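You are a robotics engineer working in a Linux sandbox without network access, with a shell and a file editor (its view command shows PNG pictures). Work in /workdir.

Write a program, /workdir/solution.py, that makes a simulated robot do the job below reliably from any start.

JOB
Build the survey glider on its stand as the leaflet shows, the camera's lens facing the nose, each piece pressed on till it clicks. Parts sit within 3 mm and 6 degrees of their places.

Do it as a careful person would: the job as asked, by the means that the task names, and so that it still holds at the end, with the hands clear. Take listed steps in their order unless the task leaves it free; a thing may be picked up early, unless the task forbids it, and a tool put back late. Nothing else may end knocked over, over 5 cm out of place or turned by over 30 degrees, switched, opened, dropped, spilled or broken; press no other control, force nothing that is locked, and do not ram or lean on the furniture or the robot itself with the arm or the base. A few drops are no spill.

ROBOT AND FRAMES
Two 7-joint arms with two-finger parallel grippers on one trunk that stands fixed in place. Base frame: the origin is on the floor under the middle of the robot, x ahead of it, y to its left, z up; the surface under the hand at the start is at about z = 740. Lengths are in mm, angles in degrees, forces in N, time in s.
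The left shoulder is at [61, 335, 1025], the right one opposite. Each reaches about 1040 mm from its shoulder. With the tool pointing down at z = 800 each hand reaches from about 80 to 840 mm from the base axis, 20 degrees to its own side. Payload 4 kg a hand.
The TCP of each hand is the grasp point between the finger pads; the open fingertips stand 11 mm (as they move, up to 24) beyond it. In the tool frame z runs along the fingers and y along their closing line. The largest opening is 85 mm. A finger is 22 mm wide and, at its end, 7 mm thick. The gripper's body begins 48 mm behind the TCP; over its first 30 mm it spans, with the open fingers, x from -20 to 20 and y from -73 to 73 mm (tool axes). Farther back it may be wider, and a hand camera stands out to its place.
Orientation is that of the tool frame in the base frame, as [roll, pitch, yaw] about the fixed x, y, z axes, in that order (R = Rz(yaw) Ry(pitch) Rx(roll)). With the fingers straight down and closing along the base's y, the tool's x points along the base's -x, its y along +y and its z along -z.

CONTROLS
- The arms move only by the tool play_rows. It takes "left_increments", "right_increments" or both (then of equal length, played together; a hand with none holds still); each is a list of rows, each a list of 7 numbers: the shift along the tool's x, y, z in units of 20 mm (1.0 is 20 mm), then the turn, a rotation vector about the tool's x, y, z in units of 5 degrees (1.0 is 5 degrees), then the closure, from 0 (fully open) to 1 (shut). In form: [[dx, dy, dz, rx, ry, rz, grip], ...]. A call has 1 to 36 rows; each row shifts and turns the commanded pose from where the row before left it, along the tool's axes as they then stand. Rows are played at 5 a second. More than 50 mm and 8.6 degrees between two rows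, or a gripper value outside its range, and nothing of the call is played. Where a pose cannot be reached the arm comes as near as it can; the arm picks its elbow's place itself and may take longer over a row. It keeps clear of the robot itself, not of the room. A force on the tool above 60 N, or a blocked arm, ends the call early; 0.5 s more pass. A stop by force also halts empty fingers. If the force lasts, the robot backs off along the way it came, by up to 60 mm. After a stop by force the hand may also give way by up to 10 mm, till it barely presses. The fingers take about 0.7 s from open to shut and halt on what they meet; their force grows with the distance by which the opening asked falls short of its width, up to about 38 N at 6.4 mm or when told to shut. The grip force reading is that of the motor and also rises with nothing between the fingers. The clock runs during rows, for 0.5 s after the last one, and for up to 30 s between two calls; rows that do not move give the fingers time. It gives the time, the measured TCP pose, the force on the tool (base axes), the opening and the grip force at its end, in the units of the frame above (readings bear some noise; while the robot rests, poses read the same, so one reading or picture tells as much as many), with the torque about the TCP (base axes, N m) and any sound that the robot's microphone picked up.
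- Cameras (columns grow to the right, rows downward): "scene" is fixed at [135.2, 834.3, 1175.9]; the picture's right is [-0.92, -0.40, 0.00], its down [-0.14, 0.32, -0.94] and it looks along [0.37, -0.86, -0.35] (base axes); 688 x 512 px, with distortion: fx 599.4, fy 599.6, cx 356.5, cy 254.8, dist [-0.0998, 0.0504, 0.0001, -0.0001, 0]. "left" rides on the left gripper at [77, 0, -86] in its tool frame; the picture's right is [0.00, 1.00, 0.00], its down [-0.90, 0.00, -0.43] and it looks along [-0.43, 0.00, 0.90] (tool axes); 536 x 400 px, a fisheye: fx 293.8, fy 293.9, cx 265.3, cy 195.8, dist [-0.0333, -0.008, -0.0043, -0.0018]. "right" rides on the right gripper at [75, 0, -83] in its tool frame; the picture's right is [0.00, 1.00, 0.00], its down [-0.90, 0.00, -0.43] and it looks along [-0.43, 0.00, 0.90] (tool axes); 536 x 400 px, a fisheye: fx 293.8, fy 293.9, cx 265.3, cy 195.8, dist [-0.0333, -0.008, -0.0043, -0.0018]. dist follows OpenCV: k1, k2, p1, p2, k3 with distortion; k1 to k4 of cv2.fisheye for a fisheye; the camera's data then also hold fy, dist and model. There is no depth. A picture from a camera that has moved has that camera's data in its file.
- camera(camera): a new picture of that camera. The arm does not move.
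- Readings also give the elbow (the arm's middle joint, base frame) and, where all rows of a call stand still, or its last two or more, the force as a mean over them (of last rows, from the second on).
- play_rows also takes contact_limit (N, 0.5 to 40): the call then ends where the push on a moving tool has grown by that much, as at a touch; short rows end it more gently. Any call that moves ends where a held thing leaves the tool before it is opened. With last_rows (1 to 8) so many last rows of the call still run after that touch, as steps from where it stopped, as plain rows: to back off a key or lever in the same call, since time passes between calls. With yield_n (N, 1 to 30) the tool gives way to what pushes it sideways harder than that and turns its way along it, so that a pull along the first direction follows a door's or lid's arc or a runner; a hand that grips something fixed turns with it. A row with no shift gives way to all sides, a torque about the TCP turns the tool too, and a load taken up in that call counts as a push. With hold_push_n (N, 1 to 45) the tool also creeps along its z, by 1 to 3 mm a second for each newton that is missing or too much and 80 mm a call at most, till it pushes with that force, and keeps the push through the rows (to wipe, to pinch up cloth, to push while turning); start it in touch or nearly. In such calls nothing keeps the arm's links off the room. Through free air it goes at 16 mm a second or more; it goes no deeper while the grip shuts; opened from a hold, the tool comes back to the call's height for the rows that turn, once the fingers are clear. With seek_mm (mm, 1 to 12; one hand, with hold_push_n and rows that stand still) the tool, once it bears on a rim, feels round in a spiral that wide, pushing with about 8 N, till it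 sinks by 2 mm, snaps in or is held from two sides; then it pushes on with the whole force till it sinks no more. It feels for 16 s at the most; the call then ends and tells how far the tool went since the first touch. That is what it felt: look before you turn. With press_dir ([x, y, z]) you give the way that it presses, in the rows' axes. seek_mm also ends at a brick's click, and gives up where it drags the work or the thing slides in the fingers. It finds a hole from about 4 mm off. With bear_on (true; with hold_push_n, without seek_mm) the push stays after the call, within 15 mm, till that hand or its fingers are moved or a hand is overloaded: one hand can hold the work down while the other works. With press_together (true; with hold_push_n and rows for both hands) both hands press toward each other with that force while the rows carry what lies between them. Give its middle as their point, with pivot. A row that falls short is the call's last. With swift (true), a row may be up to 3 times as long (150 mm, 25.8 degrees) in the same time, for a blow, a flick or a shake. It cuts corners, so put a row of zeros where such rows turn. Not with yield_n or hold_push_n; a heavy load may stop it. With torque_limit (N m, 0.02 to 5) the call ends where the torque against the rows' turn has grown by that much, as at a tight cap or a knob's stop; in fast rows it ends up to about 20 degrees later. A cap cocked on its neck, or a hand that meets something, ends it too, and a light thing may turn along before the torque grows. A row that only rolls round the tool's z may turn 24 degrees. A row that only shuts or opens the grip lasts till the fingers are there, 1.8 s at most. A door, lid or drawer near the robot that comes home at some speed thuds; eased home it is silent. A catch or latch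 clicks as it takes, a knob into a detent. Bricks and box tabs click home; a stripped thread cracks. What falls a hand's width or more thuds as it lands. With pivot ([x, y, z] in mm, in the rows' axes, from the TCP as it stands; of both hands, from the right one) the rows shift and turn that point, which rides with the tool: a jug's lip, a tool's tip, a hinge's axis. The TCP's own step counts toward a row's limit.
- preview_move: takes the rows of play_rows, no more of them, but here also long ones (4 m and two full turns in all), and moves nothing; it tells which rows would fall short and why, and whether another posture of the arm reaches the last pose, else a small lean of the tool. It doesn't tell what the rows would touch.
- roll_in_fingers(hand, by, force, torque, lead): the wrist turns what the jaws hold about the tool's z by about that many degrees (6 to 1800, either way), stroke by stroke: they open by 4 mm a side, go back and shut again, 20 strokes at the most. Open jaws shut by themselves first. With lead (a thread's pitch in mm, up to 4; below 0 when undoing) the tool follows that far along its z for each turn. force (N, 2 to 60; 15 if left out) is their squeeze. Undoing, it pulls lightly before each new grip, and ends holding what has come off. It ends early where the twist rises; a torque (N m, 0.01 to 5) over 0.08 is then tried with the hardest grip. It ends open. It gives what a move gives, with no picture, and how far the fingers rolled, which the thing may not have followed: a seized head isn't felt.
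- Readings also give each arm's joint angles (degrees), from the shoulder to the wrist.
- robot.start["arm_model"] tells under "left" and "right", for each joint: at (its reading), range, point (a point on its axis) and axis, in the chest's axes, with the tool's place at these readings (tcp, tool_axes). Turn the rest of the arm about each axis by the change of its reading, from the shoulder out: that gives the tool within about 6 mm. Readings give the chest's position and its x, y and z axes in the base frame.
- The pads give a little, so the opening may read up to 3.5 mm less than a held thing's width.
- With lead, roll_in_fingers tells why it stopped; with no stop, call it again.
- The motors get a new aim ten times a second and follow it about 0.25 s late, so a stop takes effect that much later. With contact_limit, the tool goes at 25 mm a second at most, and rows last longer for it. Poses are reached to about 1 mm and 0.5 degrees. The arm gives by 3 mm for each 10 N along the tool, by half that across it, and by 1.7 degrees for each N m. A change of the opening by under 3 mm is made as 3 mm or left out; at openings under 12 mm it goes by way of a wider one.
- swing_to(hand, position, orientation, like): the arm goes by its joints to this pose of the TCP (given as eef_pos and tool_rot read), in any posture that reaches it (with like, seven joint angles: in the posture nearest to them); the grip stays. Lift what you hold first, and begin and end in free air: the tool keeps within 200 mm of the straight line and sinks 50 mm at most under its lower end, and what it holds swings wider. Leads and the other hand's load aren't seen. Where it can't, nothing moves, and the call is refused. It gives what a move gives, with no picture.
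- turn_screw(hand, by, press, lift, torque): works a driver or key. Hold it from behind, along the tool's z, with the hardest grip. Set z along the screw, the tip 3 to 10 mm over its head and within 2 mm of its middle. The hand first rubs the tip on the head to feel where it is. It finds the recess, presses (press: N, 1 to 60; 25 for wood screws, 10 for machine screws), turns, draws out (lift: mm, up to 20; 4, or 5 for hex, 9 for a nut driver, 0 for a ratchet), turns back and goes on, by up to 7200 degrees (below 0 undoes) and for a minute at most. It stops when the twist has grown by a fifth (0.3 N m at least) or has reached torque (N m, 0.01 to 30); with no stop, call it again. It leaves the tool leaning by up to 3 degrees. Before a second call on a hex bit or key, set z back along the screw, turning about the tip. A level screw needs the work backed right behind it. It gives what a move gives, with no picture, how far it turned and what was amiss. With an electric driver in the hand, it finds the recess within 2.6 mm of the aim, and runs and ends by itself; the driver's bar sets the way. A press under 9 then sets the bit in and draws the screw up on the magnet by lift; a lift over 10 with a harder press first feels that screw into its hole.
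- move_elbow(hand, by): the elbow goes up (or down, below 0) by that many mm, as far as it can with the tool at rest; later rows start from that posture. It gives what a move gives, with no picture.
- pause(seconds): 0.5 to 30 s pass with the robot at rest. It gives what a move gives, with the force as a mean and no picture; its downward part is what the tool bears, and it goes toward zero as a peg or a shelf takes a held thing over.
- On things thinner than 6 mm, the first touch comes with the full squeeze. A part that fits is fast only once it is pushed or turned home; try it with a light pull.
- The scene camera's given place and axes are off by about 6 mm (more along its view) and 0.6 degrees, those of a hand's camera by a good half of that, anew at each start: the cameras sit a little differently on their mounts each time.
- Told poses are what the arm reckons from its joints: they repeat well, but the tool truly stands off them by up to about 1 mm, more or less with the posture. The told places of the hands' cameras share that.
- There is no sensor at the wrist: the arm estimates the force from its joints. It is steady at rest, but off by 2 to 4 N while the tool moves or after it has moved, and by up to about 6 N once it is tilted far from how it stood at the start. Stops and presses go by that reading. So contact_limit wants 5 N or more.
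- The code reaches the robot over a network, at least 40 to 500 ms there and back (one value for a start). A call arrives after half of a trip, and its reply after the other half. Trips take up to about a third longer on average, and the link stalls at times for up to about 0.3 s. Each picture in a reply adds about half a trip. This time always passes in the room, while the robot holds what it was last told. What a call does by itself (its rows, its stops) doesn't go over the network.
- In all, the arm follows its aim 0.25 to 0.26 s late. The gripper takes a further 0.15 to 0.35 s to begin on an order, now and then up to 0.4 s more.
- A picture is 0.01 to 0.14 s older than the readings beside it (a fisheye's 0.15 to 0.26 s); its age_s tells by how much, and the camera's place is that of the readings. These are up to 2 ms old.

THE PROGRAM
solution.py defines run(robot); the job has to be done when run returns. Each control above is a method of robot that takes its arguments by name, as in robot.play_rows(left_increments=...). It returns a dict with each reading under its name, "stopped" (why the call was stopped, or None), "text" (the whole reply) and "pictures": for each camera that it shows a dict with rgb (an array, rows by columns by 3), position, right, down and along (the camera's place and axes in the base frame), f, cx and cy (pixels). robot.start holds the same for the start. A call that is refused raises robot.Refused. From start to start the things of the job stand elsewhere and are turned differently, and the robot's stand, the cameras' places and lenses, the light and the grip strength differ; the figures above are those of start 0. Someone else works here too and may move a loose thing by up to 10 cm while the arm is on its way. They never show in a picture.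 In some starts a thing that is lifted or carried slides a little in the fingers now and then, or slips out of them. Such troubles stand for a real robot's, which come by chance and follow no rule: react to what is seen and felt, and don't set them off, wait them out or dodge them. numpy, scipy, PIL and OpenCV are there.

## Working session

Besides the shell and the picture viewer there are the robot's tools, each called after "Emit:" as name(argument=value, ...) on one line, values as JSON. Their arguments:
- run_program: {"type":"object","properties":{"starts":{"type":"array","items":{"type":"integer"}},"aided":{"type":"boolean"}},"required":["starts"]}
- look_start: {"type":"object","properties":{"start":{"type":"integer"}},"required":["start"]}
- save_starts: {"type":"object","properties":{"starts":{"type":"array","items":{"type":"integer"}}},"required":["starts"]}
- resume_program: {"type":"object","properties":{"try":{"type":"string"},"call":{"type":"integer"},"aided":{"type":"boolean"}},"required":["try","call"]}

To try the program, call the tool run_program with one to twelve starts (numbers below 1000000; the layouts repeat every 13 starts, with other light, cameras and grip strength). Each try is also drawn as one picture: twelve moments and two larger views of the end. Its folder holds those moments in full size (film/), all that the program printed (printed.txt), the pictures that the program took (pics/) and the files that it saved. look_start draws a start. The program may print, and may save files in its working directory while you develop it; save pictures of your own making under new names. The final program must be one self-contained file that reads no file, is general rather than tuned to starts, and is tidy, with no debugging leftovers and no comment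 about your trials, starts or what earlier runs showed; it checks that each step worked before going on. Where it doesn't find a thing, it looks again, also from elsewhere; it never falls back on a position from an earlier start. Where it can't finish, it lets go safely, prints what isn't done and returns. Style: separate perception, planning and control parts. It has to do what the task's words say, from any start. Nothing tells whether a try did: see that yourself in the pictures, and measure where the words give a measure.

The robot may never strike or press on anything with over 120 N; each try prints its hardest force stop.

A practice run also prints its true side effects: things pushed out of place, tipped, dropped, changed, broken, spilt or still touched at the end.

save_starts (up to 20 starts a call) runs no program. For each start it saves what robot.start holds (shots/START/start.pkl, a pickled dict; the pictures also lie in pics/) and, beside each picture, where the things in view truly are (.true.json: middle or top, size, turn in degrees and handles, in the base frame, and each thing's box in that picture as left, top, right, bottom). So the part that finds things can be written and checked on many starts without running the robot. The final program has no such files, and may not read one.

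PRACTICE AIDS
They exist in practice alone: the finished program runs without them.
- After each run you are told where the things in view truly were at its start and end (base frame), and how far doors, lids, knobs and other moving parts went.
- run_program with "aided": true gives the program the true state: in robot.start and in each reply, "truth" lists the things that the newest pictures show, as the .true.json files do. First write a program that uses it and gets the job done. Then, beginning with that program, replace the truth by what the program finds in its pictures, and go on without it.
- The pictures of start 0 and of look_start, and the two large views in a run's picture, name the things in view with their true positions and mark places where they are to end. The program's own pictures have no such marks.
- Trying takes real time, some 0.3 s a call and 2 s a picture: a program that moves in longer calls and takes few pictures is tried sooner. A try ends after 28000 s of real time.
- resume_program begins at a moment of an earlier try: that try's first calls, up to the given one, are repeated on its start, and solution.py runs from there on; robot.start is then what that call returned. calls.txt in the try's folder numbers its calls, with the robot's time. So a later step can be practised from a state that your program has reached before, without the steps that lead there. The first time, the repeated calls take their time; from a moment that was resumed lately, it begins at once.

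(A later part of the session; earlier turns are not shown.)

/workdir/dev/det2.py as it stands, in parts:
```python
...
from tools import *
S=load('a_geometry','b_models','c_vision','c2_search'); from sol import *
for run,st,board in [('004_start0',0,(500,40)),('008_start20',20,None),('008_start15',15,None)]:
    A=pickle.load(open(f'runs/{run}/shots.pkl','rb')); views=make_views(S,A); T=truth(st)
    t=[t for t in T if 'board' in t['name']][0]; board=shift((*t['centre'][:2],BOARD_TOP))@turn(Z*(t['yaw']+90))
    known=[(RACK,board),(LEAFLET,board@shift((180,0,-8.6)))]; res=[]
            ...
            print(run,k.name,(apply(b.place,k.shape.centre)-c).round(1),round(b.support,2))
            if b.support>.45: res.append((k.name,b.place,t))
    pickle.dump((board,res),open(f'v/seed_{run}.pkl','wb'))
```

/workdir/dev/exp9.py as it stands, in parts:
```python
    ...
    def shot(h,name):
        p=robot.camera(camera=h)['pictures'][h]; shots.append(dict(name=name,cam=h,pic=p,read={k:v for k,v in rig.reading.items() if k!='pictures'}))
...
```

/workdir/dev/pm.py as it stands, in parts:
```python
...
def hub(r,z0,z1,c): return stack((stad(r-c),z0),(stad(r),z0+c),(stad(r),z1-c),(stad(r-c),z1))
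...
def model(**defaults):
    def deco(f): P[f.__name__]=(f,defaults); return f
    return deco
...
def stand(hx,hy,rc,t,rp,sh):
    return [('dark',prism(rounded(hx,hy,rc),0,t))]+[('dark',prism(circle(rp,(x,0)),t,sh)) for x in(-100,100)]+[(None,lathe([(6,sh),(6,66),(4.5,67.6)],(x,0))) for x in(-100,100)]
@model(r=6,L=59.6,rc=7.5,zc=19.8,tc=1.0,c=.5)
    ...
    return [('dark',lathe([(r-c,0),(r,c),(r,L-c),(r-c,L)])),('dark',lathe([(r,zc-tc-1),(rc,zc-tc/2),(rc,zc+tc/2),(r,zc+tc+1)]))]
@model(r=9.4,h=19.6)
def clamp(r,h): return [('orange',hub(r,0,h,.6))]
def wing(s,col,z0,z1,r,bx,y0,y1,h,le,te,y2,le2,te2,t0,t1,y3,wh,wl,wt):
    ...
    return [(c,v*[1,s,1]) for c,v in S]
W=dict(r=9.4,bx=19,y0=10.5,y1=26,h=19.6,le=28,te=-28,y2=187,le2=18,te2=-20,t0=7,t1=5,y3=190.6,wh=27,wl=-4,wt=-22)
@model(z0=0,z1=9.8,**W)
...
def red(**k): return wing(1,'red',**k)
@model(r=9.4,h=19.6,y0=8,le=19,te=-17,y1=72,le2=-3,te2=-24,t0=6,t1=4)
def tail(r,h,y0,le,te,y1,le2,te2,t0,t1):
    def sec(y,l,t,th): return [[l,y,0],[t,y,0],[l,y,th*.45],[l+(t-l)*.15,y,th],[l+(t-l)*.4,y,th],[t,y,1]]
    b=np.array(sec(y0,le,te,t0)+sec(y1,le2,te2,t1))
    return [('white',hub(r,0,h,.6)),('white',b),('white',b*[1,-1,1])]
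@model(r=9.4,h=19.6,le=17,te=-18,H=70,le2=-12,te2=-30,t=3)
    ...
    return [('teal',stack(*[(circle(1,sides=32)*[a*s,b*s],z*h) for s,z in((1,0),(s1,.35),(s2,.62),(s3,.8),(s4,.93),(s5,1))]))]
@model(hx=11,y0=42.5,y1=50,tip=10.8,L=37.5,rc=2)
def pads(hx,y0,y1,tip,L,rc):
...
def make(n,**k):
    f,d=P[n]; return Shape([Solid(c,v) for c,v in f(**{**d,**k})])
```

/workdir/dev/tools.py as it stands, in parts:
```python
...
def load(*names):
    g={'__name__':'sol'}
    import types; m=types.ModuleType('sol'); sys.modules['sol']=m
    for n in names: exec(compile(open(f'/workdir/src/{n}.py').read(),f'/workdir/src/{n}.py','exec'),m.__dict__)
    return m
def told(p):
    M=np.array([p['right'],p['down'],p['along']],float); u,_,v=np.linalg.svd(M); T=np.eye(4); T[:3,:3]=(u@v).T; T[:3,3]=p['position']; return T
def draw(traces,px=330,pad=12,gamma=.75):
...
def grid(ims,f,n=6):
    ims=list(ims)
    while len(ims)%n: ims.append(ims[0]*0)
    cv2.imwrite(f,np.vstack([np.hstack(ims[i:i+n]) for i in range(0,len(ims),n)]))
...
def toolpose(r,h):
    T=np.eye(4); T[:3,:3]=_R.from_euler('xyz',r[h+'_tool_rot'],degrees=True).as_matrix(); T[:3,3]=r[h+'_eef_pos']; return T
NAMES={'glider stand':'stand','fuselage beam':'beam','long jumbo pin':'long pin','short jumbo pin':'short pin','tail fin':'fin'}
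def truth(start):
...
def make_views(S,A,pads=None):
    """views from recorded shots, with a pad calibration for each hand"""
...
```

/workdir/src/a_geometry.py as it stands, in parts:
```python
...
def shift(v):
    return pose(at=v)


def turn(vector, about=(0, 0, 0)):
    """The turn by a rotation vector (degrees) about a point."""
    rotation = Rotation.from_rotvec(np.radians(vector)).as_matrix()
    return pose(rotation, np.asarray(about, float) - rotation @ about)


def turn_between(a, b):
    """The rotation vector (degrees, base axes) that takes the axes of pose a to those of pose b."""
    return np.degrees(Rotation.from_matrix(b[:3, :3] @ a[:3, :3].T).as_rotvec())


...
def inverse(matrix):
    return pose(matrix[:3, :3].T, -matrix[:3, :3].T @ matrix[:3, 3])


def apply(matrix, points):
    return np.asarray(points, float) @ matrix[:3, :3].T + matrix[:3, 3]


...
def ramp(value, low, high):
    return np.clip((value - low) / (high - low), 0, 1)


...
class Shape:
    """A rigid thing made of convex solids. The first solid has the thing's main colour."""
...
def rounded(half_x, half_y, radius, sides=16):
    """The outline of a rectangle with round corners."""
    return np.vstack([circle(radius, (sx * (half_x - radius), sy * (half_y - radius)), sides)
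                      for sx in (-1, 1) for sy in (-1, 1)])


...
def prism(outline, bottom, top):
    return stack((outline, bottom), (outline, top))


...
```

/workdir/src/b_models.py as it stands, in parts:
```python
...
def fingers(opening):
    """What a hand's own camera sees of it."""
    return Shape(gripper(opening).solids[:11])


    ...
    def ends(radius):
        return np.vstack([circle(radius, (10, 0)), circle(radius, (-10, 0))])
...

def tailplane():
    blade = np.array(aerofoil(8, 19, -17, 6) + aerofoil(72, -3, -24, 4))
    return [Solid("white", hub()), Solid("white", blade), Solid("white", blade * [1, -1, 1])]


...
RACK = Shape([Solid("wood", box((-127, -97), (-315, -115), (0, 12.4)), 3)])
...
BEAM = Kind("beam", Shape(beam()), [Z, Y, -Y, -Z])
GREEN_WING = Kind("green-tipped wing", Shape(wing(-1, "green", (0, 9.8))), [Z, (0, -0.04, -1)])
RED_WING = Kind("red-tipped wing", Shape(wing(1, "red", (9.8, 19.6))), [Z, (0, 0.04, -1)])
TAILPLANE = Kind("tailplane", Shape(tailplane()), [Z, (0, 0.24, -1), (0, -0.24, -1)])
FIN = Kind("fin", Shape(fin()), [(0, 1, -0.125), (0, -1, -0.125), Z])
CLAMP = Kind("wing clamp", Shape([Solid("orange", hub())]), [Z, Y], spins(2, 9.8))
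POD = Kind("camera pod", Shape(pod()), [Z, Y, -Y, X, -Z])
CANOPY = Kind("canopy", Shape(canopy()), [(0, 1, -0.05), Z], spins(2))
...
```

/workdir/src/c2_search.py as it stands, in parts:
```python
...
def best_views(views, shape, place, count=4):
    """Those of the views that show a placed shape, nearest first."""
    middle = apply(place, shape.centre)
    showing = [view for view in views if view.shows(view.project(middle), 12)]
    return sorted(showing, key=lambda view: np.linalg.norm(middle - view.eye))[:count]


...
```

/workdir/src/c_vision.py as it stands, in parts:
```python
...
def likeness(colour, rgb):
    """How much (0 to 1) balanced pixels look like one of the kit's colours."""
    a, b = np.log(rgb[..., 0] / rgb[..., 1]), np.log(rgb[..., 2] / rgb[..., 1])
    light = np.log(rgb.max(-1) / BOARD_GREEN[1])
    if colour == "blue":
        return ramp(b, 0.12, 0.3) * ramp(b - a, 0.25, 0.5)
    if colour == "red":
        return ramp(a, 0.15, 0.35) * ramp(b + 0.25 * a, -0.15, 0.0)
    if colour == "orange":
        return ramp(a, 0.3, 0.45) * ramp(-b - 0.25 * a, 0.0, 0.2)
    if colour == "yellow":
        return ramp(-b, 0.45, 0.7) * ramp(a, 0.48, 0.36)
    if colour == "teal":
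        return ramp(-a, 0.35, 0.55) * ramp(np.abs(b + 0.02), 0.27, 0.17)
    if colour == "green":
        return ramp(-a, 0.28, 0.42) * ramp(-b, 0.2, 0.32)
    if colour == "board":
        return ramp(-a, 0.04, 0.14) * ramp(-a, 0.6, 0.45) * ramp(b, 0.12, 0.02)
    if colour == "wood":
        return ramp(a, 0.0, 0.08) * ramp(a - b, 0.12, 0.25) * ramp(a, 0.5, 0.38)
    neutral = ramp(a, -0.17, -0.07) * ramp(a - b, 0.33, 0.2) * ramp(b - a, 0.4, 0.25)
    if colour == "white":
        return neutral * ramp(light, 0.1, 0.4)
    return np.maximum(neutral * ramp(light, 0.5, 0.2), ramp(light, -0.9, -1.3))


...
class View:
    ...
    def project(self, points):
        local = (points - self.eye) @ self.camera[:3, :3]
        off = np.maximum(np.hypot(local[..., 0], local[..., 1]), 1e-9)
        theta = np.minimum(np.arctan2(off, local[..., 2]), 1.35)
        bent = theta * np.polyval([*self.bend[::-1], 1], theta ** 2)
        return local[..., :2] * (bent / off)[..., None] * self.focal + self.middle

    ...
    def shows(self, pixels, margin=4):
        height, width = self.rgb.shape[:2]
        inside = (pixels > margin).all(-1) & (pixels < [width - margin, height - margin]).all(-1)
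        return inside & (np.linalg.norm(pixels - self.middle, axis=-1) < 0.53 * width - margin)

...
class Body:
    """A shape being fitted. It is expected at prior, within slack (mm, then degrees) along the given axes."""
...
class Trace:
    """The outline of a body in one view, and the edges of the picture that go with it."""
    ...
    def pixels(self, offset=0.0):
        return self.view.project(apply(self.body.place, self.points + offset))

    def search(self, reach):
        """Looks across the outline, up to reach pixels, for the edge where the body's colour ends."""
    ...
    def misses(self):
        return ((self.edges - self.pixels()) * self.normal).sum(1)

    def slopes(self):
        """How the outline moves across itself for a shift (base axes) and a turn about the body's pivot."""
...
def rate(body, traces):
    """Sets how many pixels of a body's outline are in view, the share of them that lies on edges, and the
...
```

```bash
cd /workdir; sed -i "s/t=\[t for t in T if 'board' in t\['name'\]\]\[0\]/t=[t for t in T if 'board' in t['name'] or t['name']=='stand'][-1]/; s/if b.support>.45/if b.support>.35/" dev/det2.py; export OMP_NUM_THREADS=1; python3 dev/det2.py | grep 008
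cat > dev/ba.py <<'E'
from tools import *
S=load('a_geometry','b_models','c_vision','c2_search'); from sol import *; import pm
KEY={'stand':'stand','green-tipped wing':'green','red-tipped wing':'red','tailplane':'tail','beam':'beam','fin':'fin','wing clamp':'clamp','camera pod':'pod','canopy':'canopy','long pin':'long','short pin':'short'}
FIX={'beam':['n1','n2','n3','h','r'],'clamp':['h','r'],'tail':['h','r','y0'],'fin':['h','r'],'green':['z0','h','r'],'red':['z1','h','r'],'long':['r'],'short':['r'],'pads':[]}
par={k:dict(pm.P[k][1]) for k in pm.P}
def pkey(k,n): return ('wing',n) if k in('green','red') and n not in('z0','z1') else (k,n)
runs={}
for run in ['004_start0','008_start20','008_start15']:
    A=pickle.load(open(f'runs/{run}/shots.pkl','rb')); views=make_views(S,A); board,res=pickle.load(open(f'v/seed_{run}.pkl','rb'))
    for v in views: v.told=told(v.shot['pic']); v.slack=np.zeros(3); v.tool=toolpose(v.shot['read'],v.shot['cam']); v.key=(run,v.shot['cam'])
    runs[run]=(views,[dict(k=KEY[n],place=p,t=t) for n,p,t in res],board)
corr={v.key:inverse(v.told)@v.camera for r in runs.values() for v in r[0]}
def cam(v,c=None): return shift(v.slack)@v.told@(corr[v.key] if c is None else c)
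def step6(d): return shift(d[:3])@turn(d[3:])
E6=np.eye(6)*.02
for it,reach in enumerate([8,6,5,4,3,3,3,2,2,2]):
    shapes={k:pm.make(k,**par[k]) for k in par}
    names={k:[n for n in par[k] if n not in FIX.get(k,[])] for k in par}
    dcor={k:{n:[(np.asarray(b[1],float)-np.asarray(a[1],float))/.01 for a,b in zip(pm.P[k][0](**par[k]),pm.P[k][0](**{**par[k],n:par[k][n]+.01}))] for n in names[k]} for k in par}
    idx={}
    def slot(key,n): 
        if key not in idx: idx[key]=np.arange(n)+sum(map(len,idx.values()))
        return idx[key]
    rows=[]; sup={}
    for run,(views,bodies,board) in runs.items():
        for vi,v in enumerate(views):
            v.camera=cam(v)
            items=[(bi,b['k'],b['place']) for bi,b in enumerate(bodies)]+[(None,'pads',v.tool)]
            for bi,k,place in items:
                c=apply(place,shapes[k].centre)
                if np.linalg.norm(c-v.eye)>300 or not v.shows(v.project(c),-40): continue
                body=Body(shapes[k],place); hands=v.hands
                if k=='pads':
                    if it<4: continue
                    v.camera=shift(-v.slack)@v.camera; v.hands=[(Shape([s for i,s in enumerate(fingers(85).solids) if i not in(0,5)]),v.tool)]
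                tr=Trace(v,body,[(RACK,board)]*(k!='pads')+[(shapes[b['k']],b['place']) for j,b in enumerate(bodies) if j!=bi and k!='pads']); v.hands=hands
                if len(tr.points)<8: continue
                tr.search(reach if k!='pads' else max(reach,12-2*it+6)); r=tr.misses(); sp=.35*reach if k!='pads' else .35*max(reach,18-2*it)
                w=tr.trust*np.minimum(tr.length/3,1.5)/(1+(r/sp)**2)**2/(.3+sp)**2/4
                if k=='pads': w=w*.02
                rate(body,[tr]); sup.setdefault(k,[]).append(body.support)
                W=apply(place,tr.points); base=v.project(W); f=lambda P:((v.project(P)-base)*tr.normal).sum(1)
                J=[];I=[]
                if bi is not None:
                    sl=tr.slopes(); J+=[sl,-sl[:,:3]]; I+=[slot((run,bi),6),slot((run,'v',vi),3)]
                keep=v.camera; cols=[]
                for d in E6: v.camera=keep@step6(d); cols.append(f(W)/.02)
                v.camera=keep
                if k!='pads': J.append(np.array(cols).T); I.append(slot(v.key,6))
                for n in names[k]:
                    D=np.vstack([(lambda dc:dc[so.ends[ix,0]]*(1-so.share[ix])+dc[so.ends[ix,1]]*so.share[ix])(dcor[k][n][shapes[k].solids.index(so)]) for so,ix in tr.parts])
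                    J.append((f(apply(place,tr.points+.01*D))/.01)[:,None]); I.append(slot(pkey(k,n),1))
                J=np.hstack(J); rows.append((np.concatenate(I),J.T*w@J,J.T*w@r))
    N=sum(map(len,idx.values())); H=np.zeros((N,N)); g=np.zeros(N)
    for I,h,b in rows: H[np.ix_(I,I)]+=h; g[I]+=b
    def prior(I,err,sig): H[I,I]+=1/np.square(sig); g[I]+=np.asarray(err)/np.square(sig)
    for key,I in idx.items():
        if key in corr: prior(I,-np.r_[corr[key][:3,3],turn_between(np.eye(4),corr[key])],[6,6,6,.5,.5,.5])
        elif key[0] in runs and key[1]=='v': prior(I,-runs[key[0]][0][key[2]].slack,.6)
        elif key[0] in runs:
            b=runs[key[0]][1][key[1]]; c=apply(b['place'],shapes[b['k']].centre); flat=b['t']['tilt']<1
            e=np.array(b['t']['centre'])-c
            if flat: e[2]=(748.6 if b['t']['foot_top_z'][0]>745 else 740)-apply(b['place'],shapes[b['k']].centre*[1,1,0])[2]
            prior(I,np.r_[e,np.degrees(np.cross(b['place'][:3,2],Z))*flat],[.7,.7,.3 if flat else .7]+[.05 if flat else 20]*2+[20])
        else:
            k='green' if key[0]=='wing' else key[0]; sc=.05 if key[1].startswith('s') and k=='canopy' else 1
            prior(I,pm.P[k][1][key[1]]-par[k][key[1]],(2 if it>=3 else .01)*sc)
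    x=np.linalg.solve(H,g)
    for key,I in idx.items():
        if key in corr: corr[key]=corr[key]@step6(x[I])
        elif key[0] in runs and key[1]=='v': runs[key[0]][0][key[2]].slack+=x[I]
        elif key[0] in runs:
            b=runs[key[0]][1][key[1]]; b['place']=shift(x[I][:3])@turn(x[I][3:],apply(b['place'],shapes[b['k']].centre))@b['place']
        else:
            for k in(['green','red'] if key[0]=='wing' else [key[0]]): par[k][key[1]]+=float(x[I][0])
    print(it,{k:round(np.mean(s),2) for k,s in sup.items()})
for k in par: print(k,{n:round(v,2) for n,v in par[k].items()})
for key,c in corr.items(): print(key,c[:3,3].round(2),turn_between(np.eye(4),c).round(2),'slack',np.std([v.slack for v in runs[key[0]][0] if v.key==key],0).round(2))
pickle.dump((par,corr,{r:(b,[cam(v) for v in vs]) for r,(vs,b,_) in runs.items()}),open('v/ba.pkl','wb'))
E
time python3 dev/ba.py 2>&1 | sed 's/np.float64//g'
```

```text
008_start20 stand [1.1 0.3 2.1] 0.68
008_start20 green-tipped wing [ 1.5 -2.5  2.3] 0.77
008_start20 red-tipped wing [ 3.3 -1.1  2.1] 0.57
008_start20 tailplane [1.2 0.2 3.5] 0.65
008_start20 beam [ 0.4 -1.   0.7] 0.59
008_start20 fin [ 1.7 -1.9 -0.4] 0.72
008_start20 wing clamp [ 0.  -1.8  0.3] 0.87
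008_start20 camera pod [-0.8 -1.6  2.3] 0.68
008_start20 canopy [-0.2 -1.2  1.1] 0.82
008_start20 long pin [ 1.7 -1.5  1.1] 0.91
008_start20 long pin [0.3 0.5 0.7] 0.47
008_start20 long pin [1. 0. 0.] 0.74
008_start20 long pin [ 1.  -0.4  0.8] 0.71
008_start20 short pin [ 0.6 -0.1  0.9] 0.73
008_start20 short pin [-0.1  0.7  0.9] 0.68
008_start15 stand [-1.  -2.  -0.8] 0.52
008_start15 green-tipped wing [ 0.   0.5 -1. ] 0.25
008_start15 red-tipped wing [ 2.1 -0.5  3.5] 0.62
008_start15 tailplane [ 0.8 -0.1  1.7] 0.47
008_start15 beam [ 1.7 -1.5  0.2] 0.56
008_start15 fin [0.2 0.9 1.7] 0.66
008_start15 wing clamp [0.7 1.2 1.2] 0.72
008_start15 camera pod [1.1 0.4 1.6] 0.41
008_start15 canopy [0.6 1.5 1.4] 0.62
008_start15 long pin [0.1 1.8 1.2] 0.75
008_start15 long pin [0.2 0.1 0.4] 0.82
008_start15 long pin [ 0.1 -0.   0.1] 0.03
008_start15 long pin [-0.9  0.   0.5] 0.87
008_start15 short pin [0.2 0.1 0.4] 0.76
008_start15 short pin [-0.7 -0.4  0.7] 0.63
0 {'stand': (0.34), 'red': (0.51), 'tail': (0.46), 'long': (0.57), 'short': (0.54), 'beam': (0.36), 'pod': (0.46), 'fin': (0.46), 'clamp': (0.55), 'canopy': (0.53), 'green': (0.42)}
1 {'stand': (0.57), 'red': (0.61), 'tail': (0.51), 'long': (0.72), 'short': (0.69), 'beam': (0.68), 'pod': (0.66), 'fin': (0.7), 'clamp': (0.75), 'canopy': (0.69), 'green': (0.56)}
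2 {'stand': (0.6), 'red': (0.64), 'tail': (0.52), 'long': (0.75), 'short': (0.72), 'beam': (0.73), 'pod': (0.7), 'fin': (0.74), 'clamp': (0.81), 'canopy': (0.71), 'green': (0.58)}
3 {'stand': (0.61), 'red': (0.67), 'tail': (0.52), 'long': (0.76), 'short': (0.73), 'beam': (0.75), 'pod': (0.71), 'fin': (0.75), 'clamp': (0.83), 'canopy': (0.72), 'green': (0.59)}
4 {'stand': (0.66), 'red': (0.75), 'tail': (0.68), 'long': (0.78), 'short': (0.75), 'pads': (0.44), 'beam': (0.76), 'pod': (0.78), 'fin': (0.86), 'clamp': (0.84), 'canopy': (0.78), 'green': (0.64)}
5 {'stand': (0.67), 'red': (0.76), 'tail': (0.71), 'long': (0.79), 'short': (0.75), 'pads': (0.51), 'beam': (0.76), 'pod': (0.8), 'fin': (0.88), 'clamp': (0.84), 'canopy': (0.8), 'green': (0.65)}
6 {'stand': (0.67), 'red': (0.77), 'tail': (0.72), 'long': (0.79), 'short': (0.75), 'pads': (0.52), 'beam': (0.75), 'pod': (0.8), 'fin': (0.88), 'clamp': (0.84), 'canopy': (0.81), 'green': (0.65)}
7 {'stand': (0.68), 'red': (0.77), 'tail': (0.72), 'long': (0.79), 'short': (0.76), 'pads': (0.52), 'beam': (0.76), 'pod': (0.81), 'fin': (0.88), 'clamp': (0.84), 'canopy': (0.81), 'green': (0.66)}
8 {'stand': (0.68), 'red': (0.77), 'tail': (0.72), 'long': (0.79), 'short': (0.76), 'pads': (0.53), 'beam': (0.76), 'pod': (0.81), 'fin': (0.88), 'clamp': (0.84), 'canopy': (0.81), 'green': (0.66)}
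9 {'stand': (0.69), 'red': (0.77), 'tail': (0.71), 'long': (0.79), 'short': (0.76), 'pads': (0.53), 'beam': (0.76), 'pod': (0.81), 'fin': (0.88), 'clamp': (0.84), 'canopy': (0.81), 'green': (0.66)}
beam {'r': 9.4, 'h': 19.6, 'nose': 129.55, 'n1': 110, 'n2': 120, 'w2': 6.57, 'n3': 126, 'w3': 4.32, 'ring': 8.92}
stand {'hx': 121.58, 'hy': 37.18, 'rc': 8.67, 't': 8.97, 'rp': 8.66, 'sh': 49.26}
long {'r': 6, 'L': 59.37, 'rc': 7.28, 'zc': 19.77, 'tc': 1.49, 'c': 0.5}
short {'r': 6, 'L': 39.13, 'rc': 7.31, 'tc': 1.58, 'c': 0.39}
clamp {'r': 9.4, 'h': 19.6}
green {'z0': 0, 'z1': 9.3, 'r': 9.4, 'bx': 18.98, 'y0': 10.07, 'y1': 25.06, 'h': 19.6, 'le': 27.09, 'te': -27.92, 'y2': 185.97, 'le2': 14.4, 'te2': -23.29, 't0': 8.53, 't1': 6.67, 'y3': 190.29, 'wh': 26.02, 'wl': -7.76, 'wt': -25.62}
red {'z0': 8.83, 'z1': 19.6, 'r': 9.4, 'bx': 18.98, 'y0': 10.07, 'y1': 25.06, 'h': 19.6, 'le': 27.09, 'te': -27.92, 'y2': 185.97, 'le2': 14.4, 'te2': -23.29, 't0': 8.53, 't1': 6.67, 'y3': 190.29, 'wh': 26.02, 'wl': -7.76, 'wt': -25.62}
tail {'r': 9.4, 'h': 19.6, 'y0': 8, 'le': 17.28, 'te': -19.4, 'y1': 72.44, 'le2': -2.08, 'te2': -24.48, 't0': 5.51, 't1': 5.67}
fin {'r': 9.4, 'h': 19.6, 'le': 18.72, 'te': -18.74, 'H': 69.63, 'le2': -10.21, 'te2': -29.89, 't': 2.67}
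pod {'hx': 13.97, 'hy': 12.88, 'h': 28.72, 'rl': 7.61, 'xl': 21.49, 'zl': 17.85, 'c': 1.05}
canopy {'a': 19.6, 'b': 11.57, 'h': 28.79, 's1': 1.01, 's2': 0.97, 's3': 0.84, 's4': 0.62, 's5': 0.28}
pads {'hx': 10.41, 'y0': 42.67, 'y1': 49.94, 'tip': 11.07, 'L': 37.56, 'rc': 2.07}
('004_start0', 'right') [  2.81   0.49 -11.21] [0.35 0.03 0.17] slack [0.46 0.3  0.41]
('008_start20', 'left') [ 1.8  -4.46 -0.04] [-0.08  0.35  0.16] slack [0.14 0.11 0.09]
('008_start20', 'right') [-0.69 -3.31  3.83] [ 0.09  0.07 -0.07] slack [0.38 0.29 0.32]
('008_start15', 'left') [ 0.86  0.4  -0.71] [ 0.28  0.03 -0.28] slack [0.45 0.22 0.26]
('008_start15', 'right') [ 1.84 -0.23  1.59] [ 0.13  0.62 -0.22] slack [0.49 0.29 0.29]
real	0m21.184s
user	0m20.643s
sys	0m0.264s
```

```bash
cd /workdir; cat > dev/ba_show.py <<'E'
from tools import *
S=load('a_geometry','b_models','c_vision','c2_search'); from sol import *; import pm
par,corr,R=pickle.load(open('v/ba.pkl','rb')); shapes={k:pm.make(k,**par[k]) for k in par}; ims=[]
want=sys.argv[2:]; n=int(sys.argv[1])
for k in want:
  for run,(bodies,cams) in R.items():
    A=pickle.load(open(f'runs/{run}/shots.pkl','rb')); views=make_views(S,A)
    for v,c in zip(views,cams): v.camera=c
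    if k=='pads':
        for v in views[1::17][:n]:
            T=toolpose(v.shot['read'],v.shot['cam']); v.camera=told(v.shot['pic'])@corr[run,v.shot['cam']]; v.hands=[(Shape([s for i,s in enumerate(fingers(85).solids) if i not in(0,5)]),T)]
            t=Trace(v,Body(shapes[k],T),[]); t.search(4); m=t.pixels()[:,0]<268
            for a in('points','edges','trust'): setattr(t,a,getattr(t,a)[m])
            ims.append(draw([t],400))
        continue
    for b in [b for b in bodies if b['k']==k][:1]:
        for v in best_views(views,shapes[k],b['place'],n):
            t=Trace(v,Body(shapes[k],b['place']),[]); t.search(3); ims.append(draw([t],400))
grid(ims,'v/a.png',4)
E
export OMP_NUM_THREADS=1; python3 dev/ba_show.py 2 pads stand
```

```text
(no output)
```

View /workdir/v/a.png

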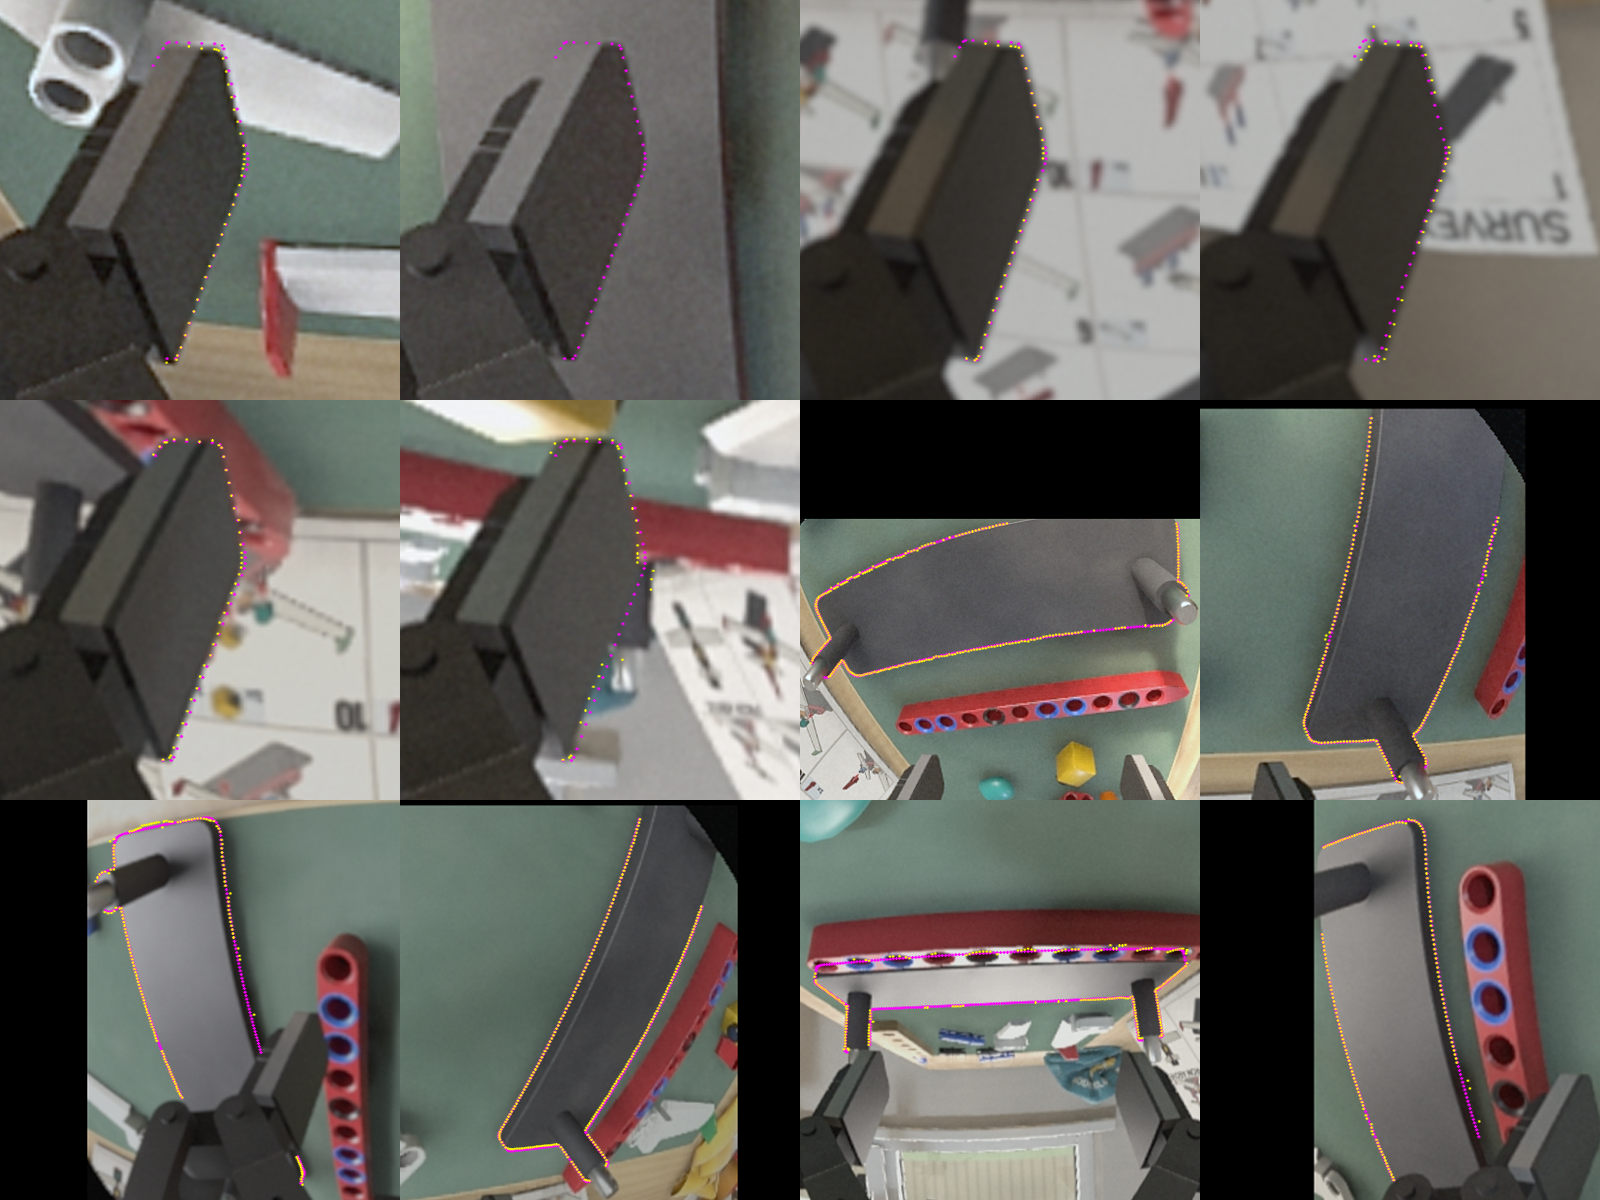

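```bash
cd /workdir; export OMP_NUM_THREADS=1; sed -i 's/@model(hx=11,y0=42.5,y1=50,tip=10.8,L=37.5,rc=2)/@model(hx=10.8,y0=42.5,y1=49,tip=10.8,L=37.5,rc=.6)/' dev/pm.py; sed -i "s/'pads':\[\]/'pads':['rc','L']/" dev/ba.py; python3 dev/ba.py | sed 's/np.float64//g' | tail -7; python3 dev/ba_show.py 2 red tail
```

```text
canopy {'a': 19.6, 'b': 11.57, 'h': 28.79, 's1': 1.01, 's2': 0.97, 's3': 0.84, 's4': 0.62, 's5': 0.28}
pads {'hx': 10.05, 'y0': 42.53, 'y1': 49.64, 'tip': 10.83, 'L': 37.5, 'rc': 0.6}
('004_start0', 'right') [  2.81   0.49 -11.21] [0.35 0.03 0.17] slack [0.46 0.3  0.41]
('008_start20', 'left') [ 1.8  -4.47 -0.04] [-0.08  0.35  0.16] slack [0.14 0.11 0.09]
('008_start20', 'right') [-0.69 -3.31  3.83] [ 0.09  0.07 -0.07] slack [0.38 0.29 0.32]
('008_start15', 'left') [ 0.85  0.4  -0.71] [ 0.28  0.03 -0.28] slack [0.44 0.22 0.26]
('008_start15', 'right') [ 1.83 -0.22  1.59] [ 0.13  0.62 -0.22] slack [0.49 0.29 0.29]
```

View /workdir/v/a.png

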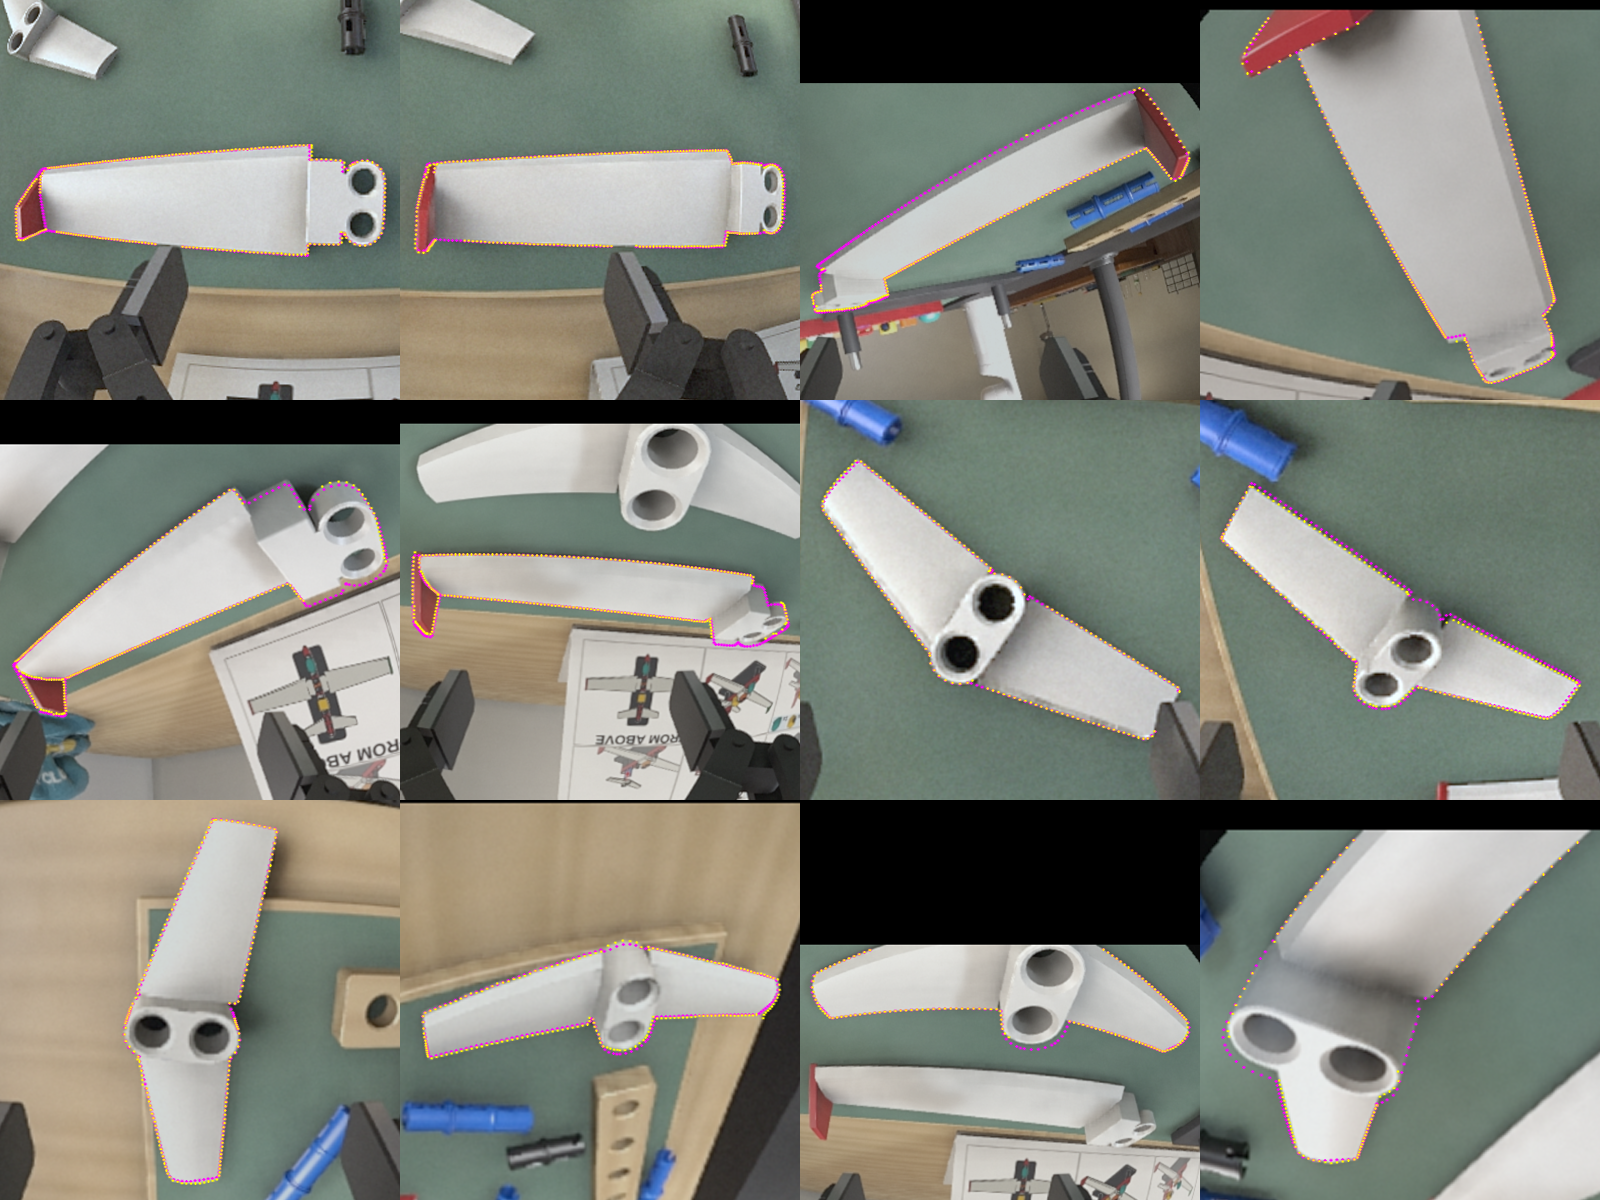

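```bash
cd /workdir; export OMP_NUM_THREADS=1; python3 - <<'E'
s=open('src/c_vision.py').read()
s=s.replace('''        return neutral * ramp(light, 0.1, 0.4)
''','''        return neutral * ramp(light, -0.3, 0.5)
    if colour == "grey":
        return np.maximum(neutral * ramp(light, 1.0, 0.6), ramp(light, -0.9, -1.3))
''')
open('src/c_vision.py','w').write(s)
s=open('dev/pm.py').read()
s=s.replace("[('dark',prism(rounded(hx,hy,rc),0,t))]+[('dark',prism","[('grey',prism(rounded(hx,hy,rc),0,t))]+[('grey',prism")
s=s.replace("@model(r=9.4,h=19.6)\ndef clamp(r,h): return [('orange',hub(r,0,h,.6))]","@model(r=9.4,h=19.6,c=.8)\ndef clamp(r,h,c): return [('orange',hub(r,0,h,c))]")
s=s.replace("@model(r=9.4,h=19.6,y0=8,","@model(r=9.4,h=19.6,c=.8,y0=8,").replace("def tail(r,h,y0","def tail(r,h,c,y0").replace("return [('white',hub(r,0,h,.6))","return [('white',hub(r,0,h,c))")
s=s.replace("le=28,te=-28,y2=187,le2=18,te2=-20,t0=7,t1=5,y3=190.6,wh=27,wl=-4,wt=-22","le=27.3,te=-28,y2=186,le2=14.4,te2=-23.3,t0=8.3,t1=6.7,y3=190.3,wh=26,wl=-8,wt=-25.6")
s=s.replace("le=19,te=-17,y1=72,le2=-3,te2=-24,t0=6,t1=4","le=17.3,te=-19.4,y1=72,le2=-2,te2=-24.4,t0=5.7,t1=5.5")
open('dev/pm.py','w').write(s)
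s=open('dev/ba.py').read()
s=s.replace("FIX={'beam':['n1','n2','n3','h','r'],'clamp':['h','r'],'tail':['h','r','y0'],'fin':['h','r'],'green':['z0','h','r'],'red':['z1','h','r'],'long':['r'],'short':['r'],","FIX={'beam':['n1','n2','n3'],'tail':['y0'],'green':['z0'],")
open('dev/ba.py','w').write(s)
E
python3 dev/ba.py | sed 's/np.float64//g' | tail -18; python3 dev/ba_show.py 1 green fin pod canopy
```

```text
9 {'stand': (0.68), 'red': (0.81), 'tail': (0.77), 'long': (0.8), 'short': (0.78), 'pads': (0.51), 'beam': (0.78), 'pod': (0.81), 'fin': (0.89), 'clamp': (0.86), 'canopy': (0.81), 'green': (0.73)}
beam {'r': 9.31, 'h': 18.81, 'nose': 129.54, 'n1': 110, 'n2': 120, 'w2': 6.78, 'n3': 126, 'w3': 4.49, 'ring': 8.97}
stand {'hx': 121.56, 'hy': 37.2, 'rc': 8.72, 't': 8.87, 'rp': 8.7, 'sh': 49.44}
long {'r': 5.91, 'L': 59.29, 'rc': 7.26, 'zc': 19.73, 'tc': 1.6, 'c': 0.36}
short {'r': 5.79, 'L': 39.11, 'rc': 7.3, 'tc': 1.65, 'c': 0.14}
clamp {'r': 9.2, 'h': 19.16, 'c': 0.08}
green {'z0': 0, 'z1': 9.17, 'r': 9.41, 'bx': 19.06, 'y0': 10.09, 'y1': 25.46, 'h': 18.46, 'le': 27.01, 'te': -27.93, 'y2': 186.24, 'le2': 12.86, 'te2': -24.8, 't0': 8.37, 't1': 6.9, 'y3': 190.36, 'wh': 25.78, 'wl': -9.3, 'wt': -27.39}
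red {'z0': 8.02, 'z1': 18.03, 'r': 9.41, 'bx': 19.06, 'y0': 10.09, 'y1': 25.46, 'h': 18.46, 'le': 27.01, 'te': -27.93, 'y2': 186.24, 'le2': 12.86, 'te2': -24.8, 't0': 8.37, 't1': 6.9, 'y3': 190.36, 'wh': 25.78, 'wl': -9.3, 'wt': -27.39}
tail {'r': 9.4, 'h': 17.42, 'c': 0.43, 'y0': 8, 'le': 17.22, 'te': -19.47, 'y1': 72.49, 'le2': -2.19, 'te2': -24.56, 't0': 4.31, 't1': 5.61}
fin {'r': 9.23, 'h': 20.94, 'le': 17.86, 'te': -19.04, 'H': 69.65, 'le2': -10.27, 'te2': -29.94, 't': 2.66}
pod {'hx': 13.95, 'hy': 12.87, 'h': 28.65, 'rl': 7.59, 'xl': 21.47, 'zl': 17.79, 'c': 1.07}
canopy {'a': 19.59, 'b': 11.56, 'h': 28.73, 's1': 1.01, 's2': 0.97, 's3': 0.84, 's4': 0.62, 's5': 0.28}
pads {'hx': 10.03, 'y0': 42.49, 'y1': 49.65, 'tip': 10.93, 'L': 37.5, 'rc': 0.6}
('004_start0', 'right') [  2.78   0.37 -10.97] [0.33 0.04 0.18] slack [0.49 0.32 0.41]
('008_start20', 'left') [ 1.93 -4.58  0.12] [-0.07  0.33  0.15] slack [0.14 0.11 0.09]
('008_start20', 'right') [-0.7  -3.08  4.07] [ 0.19  0.05 -0.02] slack [0.4  0.31 0.26]
('008_start15', 'left') [ 0.79  0.3  -0.45] [ 0.28  0.03 -0.28] slack [0.46 0.2  0.27]
('008_start15', 'right') [ 1.87 -0.24  1.67] [ 0.11  0.61 -0.22] slack [0.49 0.33 0.24]
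```

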